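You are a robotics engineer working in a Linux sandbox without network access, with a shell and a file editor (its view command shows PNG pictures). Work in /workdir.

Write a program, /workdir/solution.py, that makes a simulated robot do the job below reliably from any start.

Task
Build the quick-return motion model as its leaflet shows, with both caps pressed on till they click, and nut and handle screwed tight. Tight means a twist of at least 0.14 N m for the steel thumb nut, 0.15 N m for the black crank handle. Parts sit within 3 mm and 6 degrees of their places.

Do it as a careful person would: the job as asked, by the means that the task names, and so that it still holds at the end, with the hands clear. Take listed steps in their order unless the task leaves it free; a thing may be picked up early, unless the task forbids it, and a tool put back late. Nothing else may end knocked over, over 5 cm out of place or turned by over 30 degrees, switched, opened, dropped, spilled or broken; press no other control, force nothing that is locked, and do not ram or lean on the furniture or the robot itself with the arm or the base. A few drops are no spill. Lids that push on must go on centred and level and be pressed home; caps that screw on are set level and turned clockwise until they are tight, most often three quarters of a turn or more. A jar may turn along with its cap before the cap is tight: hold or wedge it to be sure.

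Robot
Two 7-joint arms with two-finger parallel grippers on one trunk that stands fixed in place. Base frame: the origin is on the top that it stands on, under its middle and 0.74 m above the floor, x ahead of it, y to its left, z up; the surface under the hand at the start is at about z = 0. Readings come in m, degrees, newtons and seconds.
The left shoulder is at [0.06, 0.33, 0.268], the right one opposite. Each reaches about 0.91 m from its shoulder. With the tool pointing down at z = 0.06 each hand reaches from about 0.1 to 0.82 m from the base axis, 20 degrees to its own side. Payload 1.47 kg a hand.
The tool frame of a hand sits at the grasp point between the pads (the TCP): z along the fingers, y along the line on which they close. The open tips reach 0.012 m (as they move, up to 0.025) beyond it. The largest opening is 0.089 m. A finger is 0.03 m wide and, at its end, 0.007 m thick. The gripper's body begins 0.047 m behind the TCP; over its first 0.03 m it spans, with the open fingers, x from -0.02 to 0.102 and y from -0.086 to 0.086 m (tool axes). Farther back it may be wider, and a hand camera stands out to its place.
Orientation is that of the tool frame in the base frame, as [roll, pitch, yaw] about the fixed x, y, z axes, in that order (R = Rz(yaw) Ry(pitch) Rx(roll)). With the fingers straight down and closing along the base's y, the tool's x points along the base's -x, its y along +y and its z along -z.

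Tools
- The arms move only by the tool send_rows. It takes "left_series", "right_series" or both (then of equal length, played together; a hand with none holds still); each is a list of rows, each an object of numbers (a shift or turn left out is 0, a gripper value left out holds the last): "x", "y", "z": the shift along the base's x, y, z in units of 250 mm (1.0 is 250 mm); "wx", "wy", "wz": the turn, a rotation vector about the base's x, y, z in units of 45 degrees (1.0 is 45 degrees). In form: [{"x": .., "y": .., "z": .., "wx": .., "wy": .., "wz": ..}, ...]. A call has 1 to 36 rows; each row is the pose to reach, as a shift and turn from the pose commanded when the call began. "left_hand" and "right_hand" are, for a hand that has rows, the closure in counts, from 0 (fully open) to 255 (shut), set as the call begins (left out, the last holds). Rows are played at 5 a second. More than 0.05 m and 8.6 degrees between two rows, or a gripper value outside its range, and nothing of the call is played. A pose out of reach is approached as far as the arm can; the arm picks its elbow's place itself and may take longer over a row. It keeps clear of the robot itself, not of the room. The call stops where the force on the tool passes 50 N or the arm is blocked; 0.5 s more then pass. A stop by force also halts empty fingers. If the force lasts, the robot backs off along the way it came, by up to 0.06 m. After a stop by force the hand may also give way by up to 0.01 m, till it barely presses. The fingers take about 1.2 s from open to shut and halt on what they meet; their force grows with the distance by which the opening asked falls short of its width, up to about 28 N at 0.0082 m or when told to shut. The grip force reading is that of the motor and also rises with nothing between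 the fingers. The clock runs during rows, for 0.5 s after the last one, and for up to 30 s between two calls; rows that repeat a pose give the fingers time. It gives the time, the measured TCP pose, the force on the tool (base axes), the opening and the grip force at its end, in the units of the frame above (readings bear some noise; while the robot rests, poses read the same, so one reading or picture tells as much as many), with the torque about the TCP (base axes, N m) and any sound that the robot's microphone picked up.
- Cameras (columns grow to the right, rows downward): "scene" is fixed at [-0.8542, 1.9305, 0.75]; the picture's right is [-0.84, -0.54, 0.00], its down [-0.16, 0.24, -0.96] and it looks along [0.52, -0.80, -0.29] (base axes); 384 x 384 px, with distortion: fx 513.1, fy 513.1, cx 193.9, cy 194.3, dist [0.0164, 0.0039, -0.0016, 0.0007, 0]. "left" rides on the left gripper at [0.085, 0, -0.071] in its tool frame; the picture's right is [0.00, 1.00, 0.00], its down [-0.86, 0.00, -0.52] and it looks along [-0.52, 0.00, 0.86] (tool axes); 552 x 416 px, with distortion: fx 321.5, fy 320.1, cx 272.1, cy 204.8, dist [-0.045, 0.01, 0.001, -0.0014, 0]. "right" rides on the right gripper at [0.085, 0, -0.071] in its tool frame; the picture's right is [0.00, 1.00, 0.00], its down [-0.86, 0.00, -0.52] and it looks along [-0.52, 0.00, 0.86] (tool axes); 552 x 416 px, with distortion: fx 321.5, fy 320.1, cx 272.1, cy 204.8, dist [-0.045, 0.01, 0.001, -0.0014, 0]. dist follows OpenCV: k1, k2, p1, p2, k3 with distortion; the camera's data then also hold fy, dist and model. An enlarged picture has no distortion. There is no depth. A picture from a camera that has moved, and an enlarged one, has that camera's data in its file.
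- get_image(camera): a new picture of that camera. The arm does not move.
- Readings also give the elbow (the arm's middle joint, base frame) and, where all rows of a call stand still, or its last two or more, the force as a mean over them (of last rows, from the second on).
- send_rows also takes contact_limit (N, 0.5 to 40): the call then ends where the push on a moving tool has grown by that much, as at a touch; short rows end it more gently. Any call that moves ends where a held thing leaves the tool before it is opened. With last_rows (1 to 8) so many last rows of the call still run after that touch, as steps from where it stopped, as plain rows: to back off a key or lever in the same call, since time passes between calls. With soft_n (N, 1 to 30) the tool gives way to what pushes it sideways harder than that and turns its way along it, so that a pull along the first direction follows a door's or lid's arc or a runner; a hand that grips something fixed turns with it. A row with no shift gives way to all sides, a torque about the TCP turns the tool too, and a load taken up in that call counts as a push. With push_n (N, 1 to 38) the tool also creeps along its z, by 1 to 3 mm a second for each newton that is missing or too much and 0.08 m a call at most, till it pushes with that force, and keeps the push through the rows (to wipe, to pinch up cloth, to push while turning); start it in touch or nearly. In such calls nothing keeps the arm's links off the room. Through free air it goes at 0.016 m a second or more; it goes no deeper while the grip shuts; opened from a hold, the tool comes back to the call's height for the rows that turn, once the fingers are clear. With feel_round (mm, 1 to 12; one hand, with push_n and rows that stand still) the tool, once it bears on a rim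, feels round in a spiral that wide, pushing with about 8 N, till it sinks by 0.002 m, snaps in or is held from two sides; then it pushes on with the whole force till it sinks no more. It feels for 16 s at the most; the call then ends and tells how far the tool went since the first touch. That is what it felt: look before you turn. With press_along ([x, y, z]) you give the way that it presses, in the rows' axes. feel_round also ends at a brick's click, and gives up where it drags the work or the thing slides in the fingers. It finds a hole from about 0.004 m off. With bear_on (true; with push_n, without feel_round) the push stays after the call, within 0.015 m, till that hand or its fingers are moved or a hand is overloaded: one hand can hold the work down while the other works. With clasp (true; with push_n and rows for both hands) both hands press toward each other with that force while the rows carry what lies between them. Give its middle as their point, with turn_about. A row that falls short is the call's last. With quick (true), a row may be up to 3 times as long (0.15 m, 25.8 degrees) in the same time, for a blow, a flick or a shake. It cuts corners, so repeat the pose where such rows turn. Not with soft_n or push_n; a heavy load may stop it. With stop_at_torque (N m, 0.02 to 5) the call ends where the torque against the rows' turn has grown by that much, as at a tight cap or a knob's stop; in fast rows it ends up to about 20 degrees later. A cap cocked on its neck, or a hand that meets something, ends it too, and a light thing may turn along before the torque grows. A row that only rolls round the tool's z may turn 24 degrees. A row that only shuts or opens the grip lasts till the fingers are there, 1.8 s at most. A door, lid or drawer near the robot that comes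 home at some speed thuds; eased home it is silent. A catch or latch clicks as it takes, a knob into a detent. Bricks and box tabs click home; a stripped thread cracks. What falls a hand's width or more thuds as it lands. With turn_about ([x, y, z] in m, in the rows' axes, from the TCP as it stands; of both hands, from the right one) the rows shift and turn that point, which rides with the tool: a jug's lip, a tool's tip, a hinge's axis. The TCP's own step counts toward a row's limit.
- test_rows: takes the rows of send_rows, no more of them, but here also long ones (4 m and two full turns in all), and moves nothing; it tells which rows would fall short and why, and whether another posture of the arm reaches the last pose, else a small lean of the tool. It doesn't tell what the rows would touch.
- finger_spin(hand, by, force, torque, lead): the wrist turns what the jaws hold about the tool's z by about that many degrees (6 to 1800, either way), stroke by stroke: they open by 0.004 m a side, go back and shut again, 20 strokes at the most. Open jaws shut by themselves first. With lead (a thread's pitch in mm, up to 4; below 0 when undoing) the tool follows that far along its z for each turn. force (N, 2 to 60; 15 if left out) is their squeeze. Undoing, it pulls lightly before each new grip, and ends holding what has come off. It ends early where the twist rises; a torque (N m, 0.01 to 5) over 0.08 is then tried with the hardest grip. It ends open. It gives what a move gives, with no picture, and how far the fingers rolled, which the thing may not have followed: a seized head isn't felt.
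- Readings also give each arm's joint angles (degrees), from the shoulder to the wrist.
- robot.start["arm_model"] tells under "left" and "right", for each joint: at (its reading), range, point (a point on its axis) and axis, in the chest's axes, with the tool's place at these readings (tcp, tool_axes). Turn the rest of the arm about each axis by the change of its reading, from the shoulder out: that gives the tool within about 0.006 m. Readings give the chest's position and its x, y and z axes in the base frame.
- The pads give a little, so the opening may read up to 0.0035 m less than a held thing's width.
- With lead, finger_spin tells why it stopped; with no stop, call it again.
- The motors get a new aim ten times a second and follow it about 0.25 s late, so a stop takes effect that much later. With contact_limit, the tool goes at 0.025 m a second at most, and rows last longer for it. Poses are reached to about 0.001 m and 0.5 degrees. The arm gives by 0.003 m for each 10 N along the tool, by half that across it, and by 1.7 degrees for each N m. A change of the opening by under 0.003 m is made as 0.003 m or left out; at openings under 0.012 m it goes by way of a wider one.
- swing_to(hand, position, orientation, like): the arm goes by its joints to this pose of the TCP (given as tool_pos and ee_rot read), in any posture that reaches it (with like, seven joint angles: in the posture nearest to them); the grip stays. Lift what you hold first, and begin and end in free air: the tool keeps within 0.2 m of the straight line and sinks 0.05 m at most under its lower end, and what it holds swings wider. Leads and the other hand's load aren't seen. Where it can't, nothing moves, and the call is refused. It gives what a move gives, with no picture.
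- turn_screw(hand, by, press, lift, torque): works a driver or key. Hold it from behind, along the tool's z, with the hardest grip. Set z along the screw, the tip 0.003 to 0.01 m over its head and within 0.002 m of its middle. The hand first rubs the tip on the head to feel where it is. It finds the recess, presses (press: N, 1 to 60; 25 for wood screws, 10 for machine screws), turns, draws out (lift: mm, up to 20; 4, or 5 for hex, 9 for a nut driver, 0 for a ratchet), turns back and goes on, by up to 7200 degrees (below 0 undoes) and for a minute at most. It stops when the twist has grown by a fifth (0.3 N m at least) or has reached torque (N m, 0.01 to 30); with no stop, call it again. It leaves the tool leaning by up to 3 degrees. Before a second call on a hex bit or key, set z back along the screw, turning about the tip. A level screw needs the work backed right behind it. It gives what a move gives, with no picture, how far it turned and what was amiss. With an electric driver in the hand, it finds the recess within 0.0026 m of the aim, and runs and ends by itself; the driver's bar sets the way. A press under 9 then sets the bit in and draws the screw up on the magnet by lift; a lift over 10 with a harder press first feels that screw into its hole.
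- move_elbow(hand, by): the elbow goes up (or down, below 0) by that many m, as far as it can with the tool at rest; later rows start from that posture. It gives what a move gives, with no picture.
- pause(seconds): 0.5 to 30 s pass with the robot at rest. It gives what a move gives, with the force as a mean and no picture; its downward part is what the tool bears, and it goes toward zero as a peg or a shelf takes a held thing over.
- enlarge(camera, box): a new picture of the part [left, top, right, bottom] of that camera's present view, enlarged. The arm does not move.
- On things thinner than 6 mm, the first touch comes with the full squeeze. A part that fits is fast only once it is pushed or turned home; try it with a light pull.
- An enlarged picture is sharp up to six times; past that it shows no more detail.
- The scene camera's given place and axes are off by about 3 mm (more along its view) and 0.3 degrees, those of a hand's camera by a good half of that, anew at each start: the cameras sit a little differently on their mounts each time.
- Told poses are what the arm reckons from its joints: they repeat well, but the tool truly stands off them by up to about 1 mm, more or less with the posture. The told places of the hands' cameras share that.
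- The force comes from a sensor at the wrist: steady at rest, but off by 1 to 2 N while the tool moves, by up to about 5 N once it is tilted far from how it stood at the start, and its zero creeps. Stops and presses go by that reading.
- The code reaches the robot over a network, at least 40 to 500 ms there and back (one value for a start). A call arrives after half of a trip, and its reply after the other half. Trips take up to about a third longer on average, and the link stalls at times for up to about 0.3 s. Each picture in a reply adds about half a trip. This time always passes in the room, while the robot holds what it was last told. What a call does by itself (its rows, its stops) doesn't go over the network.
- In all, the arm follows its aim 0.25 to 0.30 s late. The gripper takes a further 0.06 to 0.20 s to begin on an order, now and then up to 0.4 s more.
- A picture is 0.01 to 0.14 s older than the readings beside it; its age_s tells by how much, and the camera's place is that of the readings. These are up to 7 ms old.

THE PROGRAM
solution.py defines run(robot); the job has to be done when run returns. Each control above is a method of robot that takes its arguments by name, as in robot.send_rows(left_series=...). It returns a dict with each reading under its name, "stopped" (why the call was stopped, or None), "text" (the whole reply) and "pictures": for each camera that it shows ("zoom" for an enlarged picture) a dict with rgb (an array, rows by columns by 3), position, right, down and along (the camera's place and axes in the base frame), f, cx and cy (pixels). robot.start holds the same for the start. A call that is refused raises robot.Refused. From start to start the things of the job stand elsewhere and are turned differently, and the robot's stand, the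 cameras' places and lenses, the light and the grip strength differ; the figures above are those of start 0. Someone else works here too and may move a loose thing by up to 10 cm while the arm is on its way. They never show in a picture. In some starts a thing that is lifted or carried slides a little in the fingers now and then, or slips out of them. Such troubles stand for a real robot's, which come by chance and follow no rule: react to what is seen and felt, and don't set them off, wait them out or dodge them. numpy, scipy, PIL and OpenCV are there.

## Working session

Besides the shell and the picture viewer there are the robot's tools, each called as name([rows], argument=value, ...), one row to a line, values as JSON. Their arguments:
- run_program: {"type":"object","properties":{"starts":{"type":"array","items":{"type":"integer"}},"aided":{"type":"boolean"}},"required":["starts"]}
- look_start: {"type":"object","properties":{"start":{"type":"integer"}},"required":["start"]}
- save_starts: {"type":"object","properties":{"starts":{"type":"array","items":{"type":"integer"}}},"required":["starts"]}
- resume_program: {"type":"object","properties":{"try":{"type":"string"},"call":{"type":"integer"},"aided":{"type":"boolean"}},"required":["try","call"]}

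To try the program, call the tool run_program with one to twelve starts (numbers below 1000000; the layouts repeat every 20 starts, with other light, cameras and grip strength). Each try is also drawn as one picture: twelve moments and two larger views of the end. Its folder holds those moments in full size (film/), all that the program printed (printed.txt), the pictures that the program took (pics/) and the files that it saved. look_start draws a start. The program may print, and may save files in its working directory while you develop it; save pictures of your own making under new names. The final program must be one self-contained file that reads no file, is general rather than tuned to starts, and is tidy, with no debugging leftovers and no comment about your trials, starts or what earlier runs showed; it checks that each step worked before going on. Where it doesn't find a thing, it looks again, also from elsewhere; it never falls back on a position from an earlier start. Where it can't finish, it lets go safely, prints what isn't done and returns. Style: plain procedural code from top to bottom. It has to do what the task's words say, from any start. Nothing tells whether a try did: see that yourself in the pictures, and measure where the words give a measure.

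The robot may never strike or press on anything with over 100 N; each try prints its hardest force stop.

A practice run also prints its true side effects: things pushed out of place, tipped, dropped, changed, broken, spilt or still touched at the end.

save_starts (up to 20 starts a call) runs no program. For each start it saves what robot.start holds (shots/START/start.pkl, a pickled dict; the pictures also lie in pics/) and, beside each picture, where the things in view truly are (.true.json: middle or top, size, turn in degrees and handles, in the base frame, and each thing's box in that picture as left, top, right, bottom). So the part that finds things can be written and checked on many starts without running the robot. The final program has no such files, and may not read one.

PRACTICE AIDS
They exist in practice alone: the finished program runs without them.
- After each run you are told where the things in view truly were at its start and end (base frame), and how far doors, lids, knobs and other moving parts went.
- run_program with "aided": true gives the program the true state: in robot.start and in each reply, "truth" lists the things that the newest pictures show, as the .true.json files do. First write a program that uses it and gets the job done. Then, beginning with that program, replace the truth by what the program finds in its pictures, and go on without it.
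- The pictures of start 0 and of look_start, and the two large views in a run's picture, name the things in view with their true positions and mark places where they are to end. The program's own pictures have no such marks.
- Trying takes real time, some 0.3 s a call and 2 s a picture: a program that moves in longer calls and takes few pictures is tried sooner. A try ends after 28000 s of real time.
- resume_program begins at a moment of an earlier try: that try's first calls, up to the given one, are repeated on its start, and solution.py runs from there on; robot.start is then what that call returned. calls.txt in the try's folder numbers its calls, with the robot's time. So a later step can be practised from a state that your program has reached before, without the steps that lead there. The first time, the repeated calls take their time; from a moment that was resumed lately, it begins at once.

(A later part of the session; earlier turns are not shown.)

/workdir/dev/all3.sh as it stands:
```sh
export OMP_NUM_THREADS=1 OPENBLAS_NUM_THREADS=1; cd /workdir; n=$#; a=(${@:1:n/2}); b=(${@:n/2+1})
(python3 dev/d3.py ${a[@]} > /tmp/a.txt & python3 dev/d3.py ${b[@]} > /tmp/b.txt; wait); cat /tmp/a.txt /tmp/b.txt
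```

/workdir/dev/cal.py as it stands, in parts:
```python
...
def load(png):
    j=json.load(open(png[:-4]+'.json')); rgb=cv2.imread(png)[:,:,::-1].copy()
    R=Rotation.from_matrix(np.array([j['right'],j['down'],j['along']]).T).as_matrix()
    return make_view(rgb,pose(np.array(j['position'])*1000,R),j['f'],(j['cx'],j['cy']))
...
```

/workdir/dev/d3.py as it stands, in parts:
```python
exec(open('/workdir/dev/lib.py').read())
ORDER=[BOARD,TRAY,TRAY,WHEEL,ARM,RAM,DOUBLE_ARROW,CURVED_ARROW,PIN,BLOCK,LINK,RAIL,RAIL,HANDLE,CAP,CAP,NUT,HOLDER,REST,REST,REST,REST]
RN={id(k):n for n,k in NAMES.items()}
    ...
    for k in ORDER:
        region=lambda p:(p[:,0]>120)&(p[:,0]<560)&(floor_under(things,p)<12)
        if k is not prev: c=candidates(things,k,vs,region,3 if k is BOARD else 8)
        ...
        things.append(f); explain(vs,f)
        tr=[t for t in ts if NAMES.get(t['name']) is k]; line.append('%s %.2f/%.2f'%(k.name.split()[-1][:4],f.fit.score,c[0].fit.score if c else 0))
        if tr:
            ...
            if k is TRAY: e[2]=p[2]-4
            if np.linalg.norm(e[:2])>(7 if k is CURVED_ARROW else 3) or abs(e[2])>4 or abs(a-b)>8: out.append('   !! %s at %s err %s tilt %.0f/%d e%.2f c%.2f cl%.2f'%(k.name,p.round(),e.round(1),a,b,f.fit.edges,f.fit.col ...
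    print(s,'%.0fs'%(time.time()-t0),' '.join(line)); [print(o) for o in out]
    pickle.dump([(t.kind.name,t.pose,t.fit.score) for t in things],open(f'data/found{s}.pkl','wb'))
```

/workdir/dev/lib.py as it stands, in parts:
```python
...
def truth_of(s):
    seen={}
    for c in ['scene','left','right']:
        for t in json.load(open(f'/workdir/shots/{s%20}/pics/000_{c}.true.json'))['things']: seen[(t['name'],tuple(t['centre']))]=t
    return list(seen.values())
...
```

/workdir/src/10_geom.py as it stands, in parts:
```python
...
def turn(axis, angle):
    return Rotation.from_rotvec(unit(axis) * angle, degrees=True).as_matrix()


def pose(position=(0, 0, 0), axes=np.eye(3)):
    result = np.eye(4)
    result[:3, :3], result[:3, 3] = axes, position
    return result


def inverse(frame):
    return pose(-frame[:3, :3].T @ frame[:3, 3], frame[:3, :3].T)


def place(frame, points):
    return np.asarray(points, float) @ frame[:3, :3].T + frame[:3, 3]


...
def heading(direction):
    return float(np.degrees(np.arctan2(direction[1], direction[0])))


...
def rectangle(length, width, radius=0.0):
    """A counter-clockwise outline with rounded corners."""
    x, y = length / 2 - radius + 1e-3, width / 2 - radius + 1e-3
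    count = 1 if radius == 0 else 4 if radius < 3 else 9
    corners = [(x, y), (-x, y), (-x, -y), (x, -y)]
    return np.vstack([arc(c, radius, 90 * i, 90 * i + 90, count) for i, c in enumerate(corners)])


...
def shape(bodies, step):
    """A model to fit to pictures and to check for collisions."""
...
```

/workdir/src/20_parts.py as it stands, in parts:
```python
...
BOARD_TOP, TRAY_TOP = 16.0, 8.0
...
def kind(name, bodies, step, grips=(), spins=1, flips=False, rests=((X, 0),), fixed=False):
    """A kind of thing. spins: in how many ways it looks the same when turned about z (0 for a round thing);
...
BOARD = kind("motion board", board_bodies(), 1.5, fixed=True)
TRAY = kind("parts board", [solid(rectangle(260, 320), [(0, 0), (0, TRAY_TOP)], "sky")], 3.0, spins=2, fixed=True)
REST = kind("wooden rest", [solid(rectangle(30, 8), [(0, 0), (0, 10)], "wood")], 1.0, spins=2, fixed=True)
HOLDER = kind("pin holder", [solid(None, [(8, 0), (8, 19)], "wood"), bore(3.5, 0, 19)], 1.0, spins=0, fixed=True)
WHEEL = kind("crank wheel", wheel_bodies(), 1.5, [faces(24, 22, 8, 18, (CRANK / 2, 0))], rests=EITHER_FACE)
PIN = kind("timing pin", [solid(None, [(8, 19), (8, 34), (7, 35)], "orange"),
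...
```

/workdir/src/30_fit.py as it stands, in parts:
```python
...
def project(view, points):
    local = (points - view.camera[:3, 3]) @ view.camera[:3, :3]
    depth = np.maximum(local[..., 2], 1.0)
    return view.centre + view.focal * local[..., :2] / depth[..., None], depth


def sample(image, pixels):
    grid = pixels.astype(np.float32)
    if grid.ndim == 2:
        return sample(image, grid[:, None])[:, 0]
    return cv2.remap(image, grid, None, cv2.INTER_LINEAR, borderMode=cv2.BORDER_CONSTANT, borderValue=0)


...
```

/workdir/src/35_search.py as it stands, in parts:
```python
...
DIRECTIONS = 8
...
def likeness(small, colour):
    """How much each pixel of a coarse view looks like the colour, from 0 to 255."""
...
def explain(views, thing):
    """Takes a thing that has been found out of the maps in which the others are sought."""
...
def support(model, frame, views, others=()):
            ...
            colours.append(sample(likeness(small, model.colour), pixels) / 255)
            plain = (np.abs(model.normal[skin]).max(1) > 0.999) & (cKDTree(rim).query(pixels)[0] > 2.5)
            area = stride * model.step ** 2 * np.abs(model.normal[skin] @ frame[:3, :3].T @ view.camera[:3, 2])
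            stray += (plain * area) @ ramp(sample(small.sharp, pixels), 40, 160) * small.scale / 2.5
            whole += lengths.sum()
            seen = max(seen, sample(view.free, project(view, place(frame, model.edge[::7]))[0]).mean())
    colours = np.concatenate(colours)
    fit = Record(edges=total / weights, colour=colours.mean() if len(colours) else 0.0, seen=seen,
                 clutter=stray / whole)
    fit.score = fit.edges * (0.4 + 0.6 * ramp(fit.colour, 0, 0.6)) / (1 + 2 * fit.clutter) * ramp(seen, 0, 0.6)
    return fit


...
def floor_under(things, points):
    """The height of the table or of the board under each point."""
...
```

View /workdir/v/a.png

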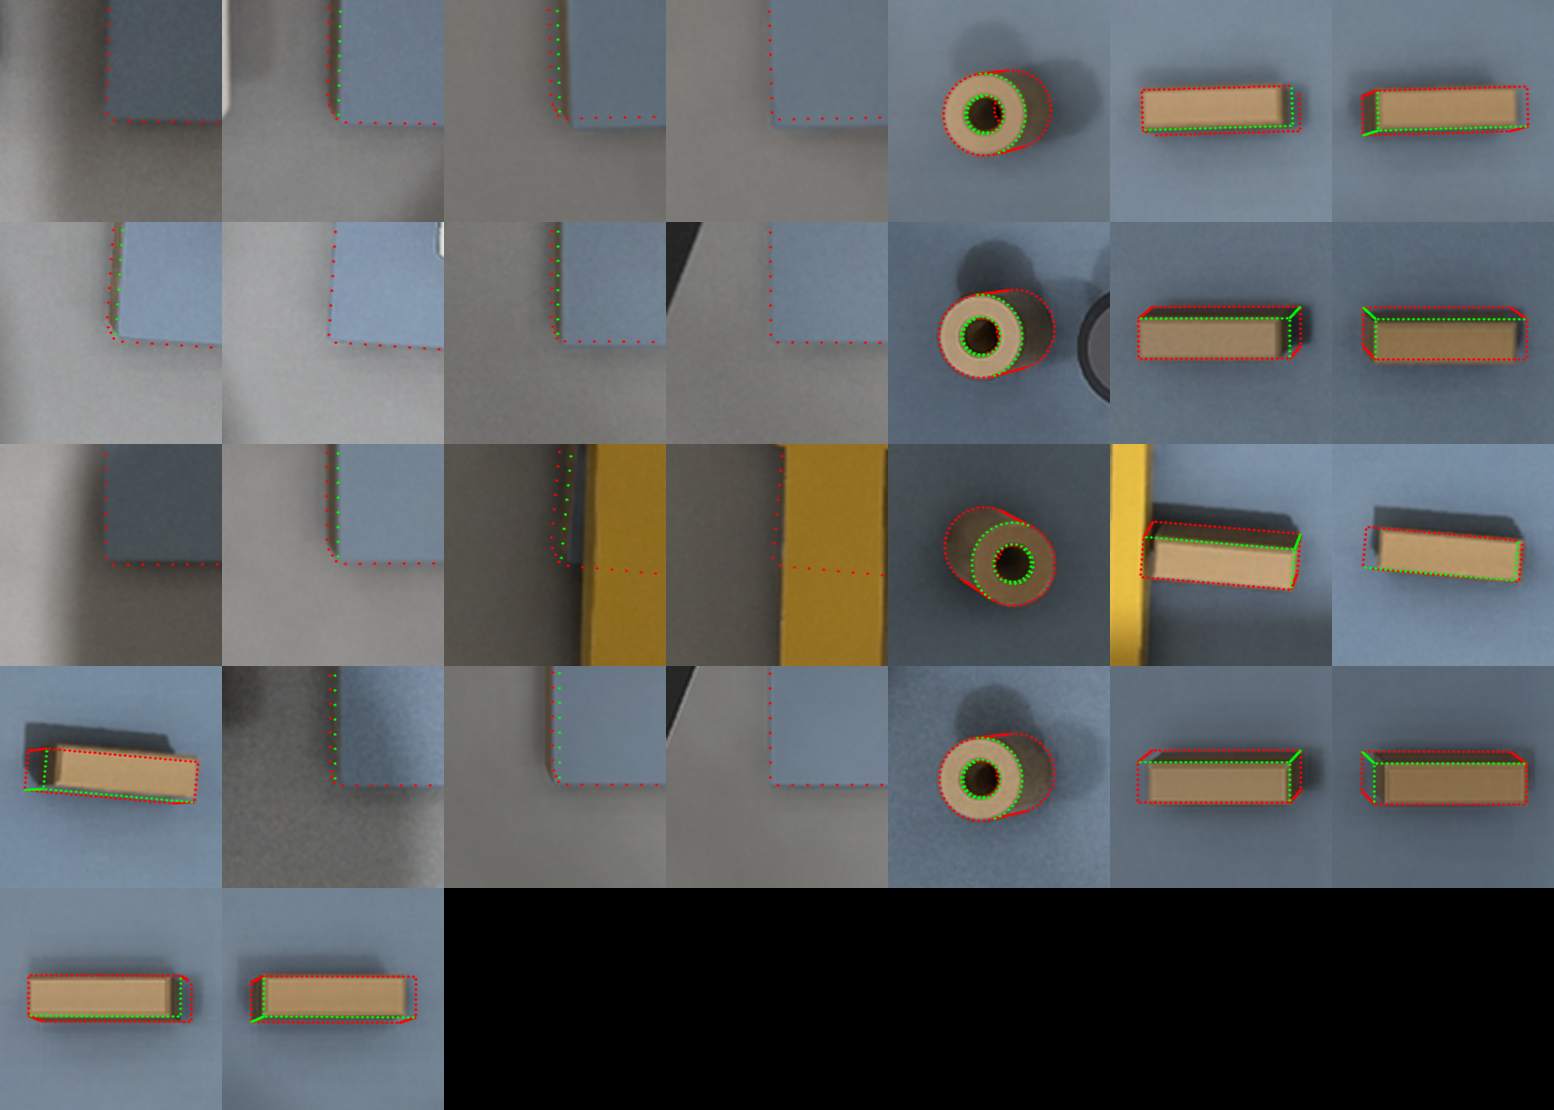

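```bash
cd /workdir; cat > dev/c7.py <<'E'
exec(open('/workdir/dev/lib.py').read())
for s in range(20,40):
    d=pickle.load(open(f'/workdir/data/survey{s}.pkl','rb')); ts=d['truth']
    tr=sorted([t for t in ts if t['name']=='parts board'],key=lambda t:t['centre'][1]); F=[pose(np.array(t['centre'])*(1000,1000,0),turn(Z,t['yaw'])) for t in tr]
    l=[t for t in ts if t['name']=='black link'][0]; line=f"{s} yaw {[t['yaw'] for t in tr]} y {[int(f[1,3]) for f in F]} link {place(inverse(F[0]),np.array(l['centre'])*1000).round()} {l['yaw']-tr[0]['yaw']:.0f} T{l['tilt']}"
    if s<30:
        for n,T,sc in pickle.load(open(f'data/found{s}.pkl','rb')):
            if n in('wooden rest','pin holder'): line+=f" {n[-4:]} {place(inverse(F[1]),T[:3,3])[:2].round(1)}"
    print(line)
E
python3 dev/c7.py
```

```text
20 yaw [-97.0, -91.0] y [-281, 372] link [ 78. -85.  21.] 90 T0 lder [91.7 -1.1] rest [-87.4 -77. ]
21 yaw [-94.0, -81.0] y [-274, 410] link [ 78. -85.  21.] 90 T0 lder [93.1 -1.1] rest [-86.2  74. ] rest [-86.  -75.6]
22 yaw [-85.0, -90.0] y [-297, 325] link [ 78. -85.  21.] 90 T0 lder [92.4 -1.6] rest [-86.4 -76.7] rest [-88.8  72.9]
23 yaw [-102.0, -90.0] y [-266, 375] link [ 78. -86.  21.] 90 T0 lder [92.1 -1.9] rest [-86.8  73.6]
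24 yaw [-92.0, -90.0] y [-360, 275] link [ 77. -85.  21.] 90 T0 lder [91.7 -1.6] rest [-89.1  72.7]
25 yaw [-91.0, -88.0] y [-360, 319] link [ 78. -85.  21.] 90 T0 lder [91.7 -1.4] rest [-86.5  73.7]
26 yaw [-94.0, -90.0] y [-554, 125] link [ 78. -85.  21.] 90 T0 lder [91.9 -2.4] rest [-86.  -75.1]
27 yaw [-90.0, -95.0] y [-355, 300] link [ 78. -85.  21.] 90 T0 lder [93.  -1.8] rest [-88.1 -78.2] rest [-89.2  72.1]
28 yaw [-91.0, -90.0] y [-355, 275] link [ 79. -86.  21.] 90 T0 lder [92.6 -1.8]
29 yaw [-90.0, -90.0] y [-505, 125] link [ 78. -85.  21.] 90 T0 lder [92.1 -1.8] rest [-88.3 -77. ] rest [-86.4  72.8]
30 yaw [-90.0, -90.0] y [-455, 175] link [ 78. -85.  21.] 90 T0
31 yaw [-85.0, -85.0] y [-442, 240] link [ 78. -86.  21.] 90 T0
32 yaw [-87.0, -91.0] y [-183, 522] link [ 78. -85.  21.] 90 T0
33 yaw [-90.0, -90.0] y [-355, 275] link [ 78. -85.  21.] 90 T0
34 yaw [-90.0, -90.0] y [-355, 275] link [ 78. -85.  21.] 90 T0
35 yaw [-89.0, -93.0] y [-407, 273] link [ 78. -85.  21.] 90 T0
36 yaw [-90.0, -90.0] y [-405, 225] link [ 78. -85.  21.] 90 T0
37 yaw [-98.0, -97.0] y [-483, 217] link [ 79. -85.  21.] 90 T0
38 yaw [-80.0, -90.0] y [-367, 269] link [ 79. -84.  21.] 90 T0
39 yaw [-90.0, -101.0] y [-455, 190] link [ 78. -85.  21.] 90 T0
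```

```bash
cd /workdir; python3 - <<'E'
s=open('src/20_parts.py').read()
s=s.replace('rectangle(30, 8)','rectangle(28, 8)').replace('[(0, 0), (0, TRAY_TOP)], "sky")]','[(0, 0), (0, TRAY_TOP - 0.8), (-0.8, TRAY_TOP)], "sky")]')
s=s.replace('WHEEL = kind','''TRAY_FITTINGS = ([(HOLDER, (92, -1.7)), (REST, (-87.3, 73.3)), (REST, (-87.3, -76.7))],
                 [(REST, (78, -62)), (REST, (78, -108))])
LEAFLET_WIDTH, LEAFLET_LEAN = 420.0, 27.0
WHEEL = kind''')
open('src/20_parts.py','w').write(s)
s=open('src/35_search.py').read()
s+='''def fittings_of(tray, views):
    """The wooden rests and the pin holder of a parts board, in the arrangement that the pictures show."""
    def woodenness(fittings):
        tops = np.vstack([place(thing.pose, thing.kind.cloud[thing.kind.cloud[:, 2] > 9]) for thing in fittings])
        return np.max([sample(likeness(small, "wood"), project(small, tops)[0]) for small in map(coarse, views)], 0).mean()

    return max(([Record(kind=kind, pose=tray.pose @ alike @ pose((*at, TRAY_TOP)), placed=False) for kind, at in fittings]
                for fittings in TRAY_FITTINGS for alike in TRAY.alike), key=woodenness)


def find_leaflet(views, middle):
    """The pose of the middle of the leaflet's front foot, from its foot line and the lower ends of its sides."""
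    upward, half = turn(Y, LEAFLET_LEAN) @ Z, LEAFLET_WIDTH / 2
    foot = np.linspace(-half, half, 28)[:, None] * Y
    sides = np.array([side * half * Y + height * upward for side in (-1, 1) for height in range(6, 60, 9)])
    points, runs = np.vstack([foot, sides]), np.vstack([np.tile(Y, (len(foot), 1)), np.tile(upward, (len(sides), 1))])

    def merit(frame, shifts):
        met = np.zeros((len(shifts), len(points)))
        for small in map(coarse, views):
            world = place(frame, points) + shifts[:, None]
            pixels = project(small, world)[0]
            run = project(small, world + runs @ frame[:3, :3].T)[0] - pixels
            layer = np.round(np.arctan2(run[..., 0], -run[..., 1]) / np.pi * DIRECTIONS).astype(int) % DIRECTIONS
            cells = np.clip(np.round(pixels), 0, np.array(small.free.shape[::-1]) - 1).astype(int)
            met = np.maximum(met, small.edges[layer, cells[..., 1], cells[..., 0]])
        return met.mean(1) - 0.3 * shifts[:, 0]

    frame = pose((560, middle, 0))
    for turns, ahead, aside in ((range(-12, 13), range(-70, 70, 2), range(-200, 201, 40)),
                                ((-0.5, 0, 0.5), range(-12, 5), range(-60, 61, 2))):
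        shifts = np.array(list(itertools.product(ahead, aside, [0])), float)
        frames = [frame @ pose(axes=turn(Z, angle)) for angle in turns]
        merits = np.array([merit(turned, shifts @ turned[:3, :3].T) for turned in frames])
        row, column = np.unravel_index(merits.argmax(), merits.shape)
        frame = frames[row] @ pose(shifts[column])
    return frame


'''
open('src/35_search.py','w').write(s)
s=open('dev/d3.py').read()
s=s.replace(",HOLDER,REST,REST,REST,REST]","]").replace("region=lambda p:(p[:,0]>120)&(p[:,0]<560)&(floor_under(things,p)<12)","""if k is WHEEL:
            mid=(things[1].pose[1,3]+things[2].pose[1,3])/2; leaf=find_leaflet(vs,mid); t=[t for t in ts if 'leaflet' in t['name']][0]
            e=place(leaf,(96.5,0,0))-np.array(t['centre'])*1000; line.append('leaf %s %.0f'%(e[:2].round(),heading(leaf[:3,0])-90-t['yaw']))
            for tr in things[1:3]:
                fs=fittings_of(tr,vs); things+=fs; line.append('%d@%.0f'%(len(fs),fs[0].pose[0,3])); [explain(vs,f) for f in fs]
        region=lambda p:(p[:,0]>120)&(p[:,0]<590)&(floor_under(things,p)<12)&(k.fixed or ~((place(inverse(leaf),p)[:,0]>-7)&(abs(place(inverse(leaf),p)[:,1])<240))&(abs(p[:,1]-mid)<600))""")
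s=s.replace("line.append('%s %.2f/%.2f'%(k.name.split()[-1][:4],f.fit.score,c[0].fit.score if c else 0))","line.append('%s %.0f/%.0f'%(k.name.split()[-1][:4],100*f.fit.score,100*c[0].fit.score if c else 0))")
s=s.replace("(t.kind.name,t.pose,t.fit.score)","(t.kind.name,t.pose,0)").replace("abs(e[2])>4 or abs(a-b)>8","abs(e[2])>5 or abs(a-b)>12")
open('dev/d3.py','w').write(s)
E
bash dev/all3.sh $(seq 20 39)
```

```text
Traceback (most recent call last):
  File "/workdir/dev/d3.py", line 8, in <module>
    mid=(things[1].pose[1,3]+things[2].pose[1,3])/2; leaf=find_leaflet(vs,mid); t=[t for t in ts if 'leaflet' in t['name']][0]
         ~~~~~~^^^
IndexError: list index out of range
Traceback (most recent call last):
  File "/workdir/dev/d3.py", line 8, in <module>
    mid=(things[1].pose[1,3]+things[2].pose[1,3])/2; leaf=find_leaflet(vs,mid); t=[t for t in ts if 'leaflet' in t['name']][0]
         ~~~~~~^^^
IndexError: list index out of range
```

```bash
cd /workdir; sed -i 's/clutter=stray \/ whole)/clutter=stray \/ whole if model.radius < 150 else 0.0)/' src/35_search.py; bash dev/all3.sh $(seq 20 39)
```

```text
Traceback (most recent call last):
  File "/workdir/dev/d3.py", line 8, in <module>
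    mid=(things[1].pose[1,3]+things[2].pose[1,3])/2; leaf=find_leaflet(vs,mid); t=[t for t in ts if 'leaflet' in t['name']][0]
                                                                                  ~~~~~~~~~~~~~~~~~~~~~~~~~~~~~~~~~~~~~~~~~^^^
IndexError: list index out of range
Traceback (most recent call last):
  File "/workdir/dev/d3.py", line 8, in <module>
    mid=(things[1].pose[1,3]+things[2].pose[1,3])/2; leaf=find_leaflet(vs,mid); t=[t for t in ts if 'leaflet' in t['name']][0]
                                                                                  ~~~~~~~~~~~~~~~~~~~~~~~~~~~~~~~~~~~~~~~~~^^^
IndexError: list index out of range
```

```bash
cd /workdir; python3 - <<'E'
s=open('dev/d3.py').read()
s=s.replace("t=[t for t in ts if 'leaflet' in t['name']][0]","t=([t for t in ts+truth_of(s) if 'leaflet' in t['name']]+[dict(centre=(.626,mid/1000,0),yaw=-90)])[0]")
open('dev/d3.py','w').write(s)
E
bash dev/all3.sh $(seq 20 39)
```

```text
20 16s boar 50/21 boar 64/53 boar 53/0 leaf [  6. -17.] -1 2@251 3@337 whee 10/0 arm 11/6 ram 13/12 arro 31/0 arro 29/18 pin 44/17 bloc 53/0 link 19/7 rail 13/7 rail 7/6 hand 36/10 cap 44/42 cap 42/24 nut 39/38
   !! ram at [ 216. -180.   31.] err [ 0.3 -6.3  1.2] tilt 117/0 e0.29 c0.53 cl0.21
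   !! slide block at [299. 511.  17.] err [1.2 1.1 7.4] tilt 40/38 e0.59 c0.78 cl0.02
   !! guide rail at [ 462. -253.    8.] err [ 2.8  3.  -7. ] tilt 1/0 e0.66 c0.99 cl0.71
   !! guide rail at [344. 644.   6.] err [ 12.8 830.   -9.2] tilt 90/0 e0.21 c0.57 cl0.97
   !! push cap at [318. 570.   7.] err [-0.6  0.7  0.3] tilt 171/0 e0.56 c0.87 cl0.00
   !! thumb nut at [ 379. -208.   24.] err [ -74.6 -482.9    9.4] tilt 80/0 e0.42 c0.73 cl0.00
21 17s boar 51/14 boar 60/48 boar 48/0 leaf [3. 0.] 0 2@248 3@336 whee 8/3 arm 11/5 ram 19/2 arro 32/0 arro 27/15 pin 32/17 bloc 55/0 link 10/9 rail 17/14 rail 14/12 hand 36/7 cap 39/36 cap 36/26 nut 39/38
   !! slide block at [291. 290.  20.] err [1.3 0.2 7.4] tilt 11/0 e0.65 c0.75 cl0.05
   !! link at [ 352. -231.   22.] err [126.9 115.    0.9] tilt 0/0 e0.37 c0.38 cl1.02
   !! guide rail at [ 482. -373.   31.] err [-4.7  1.6 24.6] tilt 23/90 e0.39 c1.00 cl0.60
   !! push cap at [478. 394.  15.] err [ 0.2  0.6 -0.1] tilt 77/0 e0.41 c0.69 cl0.02
   !! thumb nut at [ 337. -180.   29.] err [ -91.1 -540.2   14.3] tilt 90/0 e0.39 c0.76 cl0.00
22 16s boar 39/12 boar 58/40 boar 40/0 leaf [ 2. -4.] 0 2@280 3@357 whee 7/0 arm 13/6 ram 17/8 arro 31/5 arro 32/19 pin 30/13 bloc 40/8 link 10/8 rail 29/27 rail 27/13 hand 35/17 cap 46/42 cap 42/0 nut 34/20
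   !! link at [ 266. -382.   20.] err [10.1  0.1 -1.1] tilt 11/0 e0.29 c0.56 cl0.85
   !! push cap at [479. 198.  13.] err [ 0.7 -0.4 -2.2] tilt 180/0 e0.55 c0.63 cl0.00
   !! thumb nut at [225. 356.  13.] err [-1.3 -0.3 -2.2] tilt 180/0 e0.40 c0.75 cl0.00
23 18s boar 53/17 boar 62/49 boar 49/0 leaf [2. 1.] 0 2@253 3@354 whee 8/0 arm 11/10 ram 18/11 arro 32/7 arro 33/17 pin 42/17 bloc 47/0 link 18/5 rail 22/11 rail 11/10 hand 29/20 cap 40/40 cap 40/19 nut 42/24
   !! guide rail at [ 399. -385.   14.] err [-25.3 -11.6  -0.7] tilt 0/0 e0.23 c0.69 cl0.54
   !! push cap at [410. 343.  13.] err [ 0.5 -0.1 -2.1] tilt 180/0 e0.47 c0.69 cl0.00
   !! push cap at [438. 514.   9.] err [ 0.4 -0.3 -1.3] tilt 144/38 e0.50 c0.73 cl0.00
24 18s boar 49/16 boar 56/43 boar 43/0 leaf [4. 1.] -0 2@276 3@355 whee 8/2 arm 14/11 ram 18/2 arro 10/7 arro 30/0 pin 39/15 bloc 57/0 link 21/8 rail 27/22 rail 22/14 hand 30/11 cap 43/41 cap 41/20 nut 36/16
   !! double arrow at [ 310. -491.   22.] err [ 4.6  5.  10.1] tilt 15/16 e0.25 c0.61 cl0.38
   !! push cap at [287. 167.  15.] err [ 1.   0.1 -0.3] tilt 180/0 e0.52 c0.56 cl0.00
25 16s boar 52/19 boar 54/53 boar 53/0 leaf [ -5. -52.] 0 3@358 2@258 whee 11/0 arm 14/8 ram 21/6 arro 18/7 arro 33/13 pin 40/21 bloc 48/0 link 22/8 rail 28/16 rail 16/8 hand 34/11 cap 47/34 cap 34/22 nut 37/16
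   !! push cap at [286. 151.   6.] err [-0.5 -0.9 -0.8] tilt 90/0 e0.34 c0.72 cl0.00
26 15s boar 41/15 boar 56/43 boar 43/0 leaf [ -1. 200.] 2 2@289 3@356 whee 6/0 arm 10/9 ram 18/7 arro 34/8 arro 27/17 pin 11/9 bloc 56/19 link 21/8 rail 25/14 rail 14/12 hand 25/13 cap 38/36 cap 36/29 nut 27/25
   !! timing pin at [520. 108.  18.] err [-4.5 -6.4 -0.5] tilt 48/0 e0.15 c0.63 cl0.09
   !! slide block at [298. 136.  18.] err [ 2.2 -1.3  5.4] tilt 11/0 e0.66 c0.89 cl0.05
   !! guide rail at [ 351. -483.   14.] err [-0.4 -1.1 -0.9] tilt 84/0 e0.44 c0.65 cl0.90
   !! push cap at [240. 163.  16.] err [ 2.7 -1.6  1.3] tilt 0/0 e0.62 c0.57 cl0.29
   !! thumb nut at [ 556. -348.   17.] err [ 161.9 -430.2    1.6] tilt 90/0 e0.27 c0.71 cl0.00
27 17s boar 49/16 boar 58/40 boar 40/0 leaf [ 2. -1.] -0 2@294 3@307 whee 8/0 arm 12/3 ram 16/12 arro 29/15 arro 27/14 pin 43/15 bloc 49/0 link 17/9 rail 25/9 rail 9/8 hand 26/12 cap 47/42 cap 42/18 nut 44/35
   !! guide rail at [436. 527.   4.] err [151.5 830.3 -10.6] tilt 89/0 e0.24 c0.82 cl0.89
   !! crank handle at [474. 348.  20.] err [0.1 1.7 1.2] tilt 90/0 e0.26 c0.86 cl0.00
   !! push cap at [462. 395.  14.] err [ 0.8  0.2 -0.5] tilt 75/0 e0.47 c0.77 cl0.03
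   !! thumb nut at [ 404. -476.   20.] err [   5.2 -809.1    5.3] tilt 69/0 e0.47 c0.96 cl0.00
28 16s boar 38/4 boar 53/47 boar 47/0 leaf [3. 4.] -0 3@354 2@274 whee 7/0 arm 16/11 ram 19/5 arro 30/4 arro 21/9 pin 41/16 bloc 49/0 link 21/20 rail 27/24 rail 24/12 hand 34/0 cap 43/36 cap 36/19 nut 36/23
   !! push cap at [505. 334.  14.] err [-0.2 -0.3 -1.4] tilt 180/0 e0.43 c0.58 cl0.00
29 15s boar 48/17 boar 53/51 boar 51/0 leaf [  5. -10.] 0 3@355 2@295 whee 6/2 arm 13/4 ram 16/4 arro 30/6 arro 31/19 pin 39/12 bloc 53/0 link 20/9 rail 24/16 rail 16/14 hand 33/27 cap 42/42 cap 42/28 nut 36/26
30 17s boar 46/16 boar 52/45 boar 45/0 leaf [2. 2.] 0 2@294 3@354 whee 9/0 arm 9/8 ram 23/8 arro 30/7 arro 31/19 pin 38/14 bloc 53/0 link 20/11 rail 26/25 rail 25/13 hand 30/12 cap 44/24 cap 24/22 nut 37/18
   !! push cap at [347. 227.  13.] err [ 0.5 -0.4 -1.7] tilt 180/0 e0.52 c0.60 cl0.00
   !! push cap at [186.  97.   7.] err [ 0.1 -0.3  0.4] tilt 74/0 e0.26 c0.68 cl0.00
31 16s boar 49/14 boar 55/50 boar 50/0 leaf [2. 1.] -0 2@255 3@336 whee 7/0 arm 14/7 ram 12/7 arro 29/4 arro 28/18 pin 39/20 bloc 45/0 link 19/8 rail 30/25 rail 25/10 hand 29/18 cap 43/35 cap 35/26 nut 34/14
   !! ram at [ 409. -272.   23.] err [ 3.4 -8.5  6.9] tilt 1/81 e0.36 c0.89 cl1.02
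   !! push cap at [350. 186.  14.] err [ 0.7 -0.4 -0.7] tilt 180/0 e0.51 c0.59 cl0.00
   !! thumb nut at [236. 362.  12.] err [-1.7 -0.4 -3.1] tilt 180/0 e0.40 c0.86 cl0.00
32 16s boar 46/14 boar 43/41 boar 41/0 leaf [ 3. -2.] -0 2@288 3@330 whee 6/1 arm 11/8 ram 16/8 arro 27/14 arro 25/9 pin 41/27 bloc 49/0 link 14/7 rail 21/11 rail 11/10 hand 30/17 cap 42/31 cap 31/29 nut 45/25
   !! slotted arm at [225. 587.  30.] err [6.3 0.1 4.5] tilt 7/9 e0.56 c0.61 cl1.88
   !! timing pin at [254. 535.  31.] err [-2.9  0.1  5. ] tilt 180/0 e0.53 c0.60 cl0.05
   !! guide rail at [ 391. -317.    6.] err [52.8  8.3 -6.6] tilt 0/11 e0.23 c0.99 cl0.52
   !! crank handle at [374. 475.  19.] err [ 2.2 -0.2 -0.1] tilt 90/0 e0.30 c0.83 cl0.00
   !! push cap at [467. 580.  18.] err [0.3 0.2 2.5] tilt 167/0 e0.53 c0.86 cl0.00
33 17s boar 54/17 boar 52/49 boar 49/0 leaf [ 2. -0.] 0 2@294 3@355 whee 8/1 arm 14/9 ram 15/9 arro 26/5 arro 29/0 pin 42/21 bloc 52/0 link 21/8 rail 25/16 rail 16/14 hand 37/14 cap 42/42 cap 42/29 nut 34/26
   !! guide rail at [ 267. -254.   14.] err [-17.3   0.7  -0.5] tilt 1/0 e0.37 c0.49 cl0.56
   !! push cap at [421. 181.  14.] err [ 0.6  0.  -1.3] tilt 180/0 e0.50 c0.63 cl0.00
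   !! push cap at [255. 309.  17.] err [-0.1  0.1  2.3] tilt 162/0 e0.53 c0.73 cl0.00
34 18s boar 50/19 boar 55/46 boar 46/0 leaf [  6. -14.] -0 2@294 3@355 whee 8/2 arm 14/12 ram 17/8 arro 31/4 arro 34/15 pin 39/10 bloc 51/0 link 19/8 rail 30/18 rail 18/14 hand 30/9 cap 42/42 cap 42/0 nut 19/18
   !! push cap at [322. 287.  14.] err [ 0.1 -0.9 -0.9] tilt 170/0 e0.55 c0.80 cl0.01
   !! push cap at [340. 248.  14.] err [ 0.7 -0.4 -1.5] tilt 180/0 e0.49 c0.62 cl0.00
   !! thumb nut at [235. 532.  11.] err [-288.1  191.1    0.9] tilt 86/46 e0.21 c0.82 cl0.00
35 16s boar 58/19 boar 56/45 boar 45/0 leaf [ 2. -1.] 0 2@288 3@343 whee 6/0 arm 11/4 ram 17/6 arro 33/7 arro 23/14 pin 31/30 bloc 46/0 link 19/9 rail 27/25 rail 25/10 hand 28/21 cap 38/33 cap 33/22 nut 32/17
   !! curved arrow at [ 355. -545.   11.] err [ 0.2 -0.8 -0.8] tilt 0/16 e0.52 c0.96 cl0.59
   !! timing pin at [499. 334.  21.] err [ 9.5 15.6 -4.7] tilt 90/0 e0.31 c0.73 cl0.00
   !! crank handle at [406. 176.  19.] err [ 1.5 -0.   0.3] tilt 90/0 e0.28 c0.90 cl0.00
36 15s boar 47/19 boar 53/41 boar 41/0 leaf [2. 0.] 0 2@294 3@353 whee 7/0 arm 11/3 ram 18/4 arro 28/7 arro 29/18 pin 43/37 bloc 55/23 link 20/8 rail 24/20 rail 20/8 hand 29/29 cap 37/36 cap 36/30 nut 39/17
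   !! crank handle at [441. 365.  16.] err [-0.  -1.   0.7] tilt 74/24 e0.31 c0.97 cl0.00
37 15s boar 49/18 boar 51/46 boar 46/0 leaf [ 2. -1.] 0 2@252 3@302 whee 7/0 arm 15/8 ram 19/3 arro 26/6 arro 30/18 pin 48/18 bloc 52/0 link 17/8 rail 32/25 rail 25/13 hand 35/23 cap 43/30 cap 30/25 nut 43/40
   !! push cap at [478. 274.  18.] err [-1.3 -1.   3. ] tilt 90/0 e0.31 c0.55 cl0.00
   !! thumb nut at [ 202. -299.    9.] err [-226.2 -374.    -5.7] tilt 90/0 e0.43 c1.00 cl0.00
38 16s boar 34/11 boar 52/38 boar 38/0 leaf [ 2. -1.] 0 3@307 2@281 whee 9/0 arm 11/5 ram 13/7 arro 16/7 arro 23/13 pin 45/24 bloc 52/0 link 13/12 rail 28/18 rail 18/10 hand 40/13 cap 60/45 cap 45/14 nut 29/20
   !! timing pin at [289. 148.  37.] err [-1.1 -0.1 11.5] tilt 180/0 e0.61 c0.74 cl0.06
   !! link at [ 413. -176.   16.] err [154.3 283.   -5.2] tilt 49/0 e0.23 c0.72 cl0.35
   !! guide rail at [ 522. -407.    9.] err [-3.4 -1.5  1.5] tilt 0/0 e0.39 c0.99 cl0.58
   !! push cap at [254. 114.   6.] err [-2.2 -0.4 -1. ] tilt 163/180 e0.76 c0.95 cl0.00
   !! push cap at [289. 226.  13.] err [ 0.2 -0.8 -1.5] tilt 180/0 e0.53 c0.61 cl0.00
39 16s boar 49/17 boar 53/52 boar 52/0 leaf [4. 1.] 0 2@294 3@299 whee 8/0 arm 12/7 ram 20/5 arro 30/6 arro 30/19 pin 36/10 bloc 51/27 link 9/9 rail 26/25 rail 25/11 hand 35/11 cap 38/34 cap 34/23 nut 37/27
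   !! slotted arm at [324. 320.  22.] err [ 2.7 -2.4  2.4] tilt 1/5 e0.43 c0.82 cl1.34
   !! link at [ 236. -312.   15.] err [-34.6 221.1  -6. ] tilt 19/0 e0.20 c0.75 cl0.59
   !! push cap at [303. 173.  19.] err [ 0.7 -1.4  3.8] tilt 90/0 e0.34 c0.67 cl0.00
```

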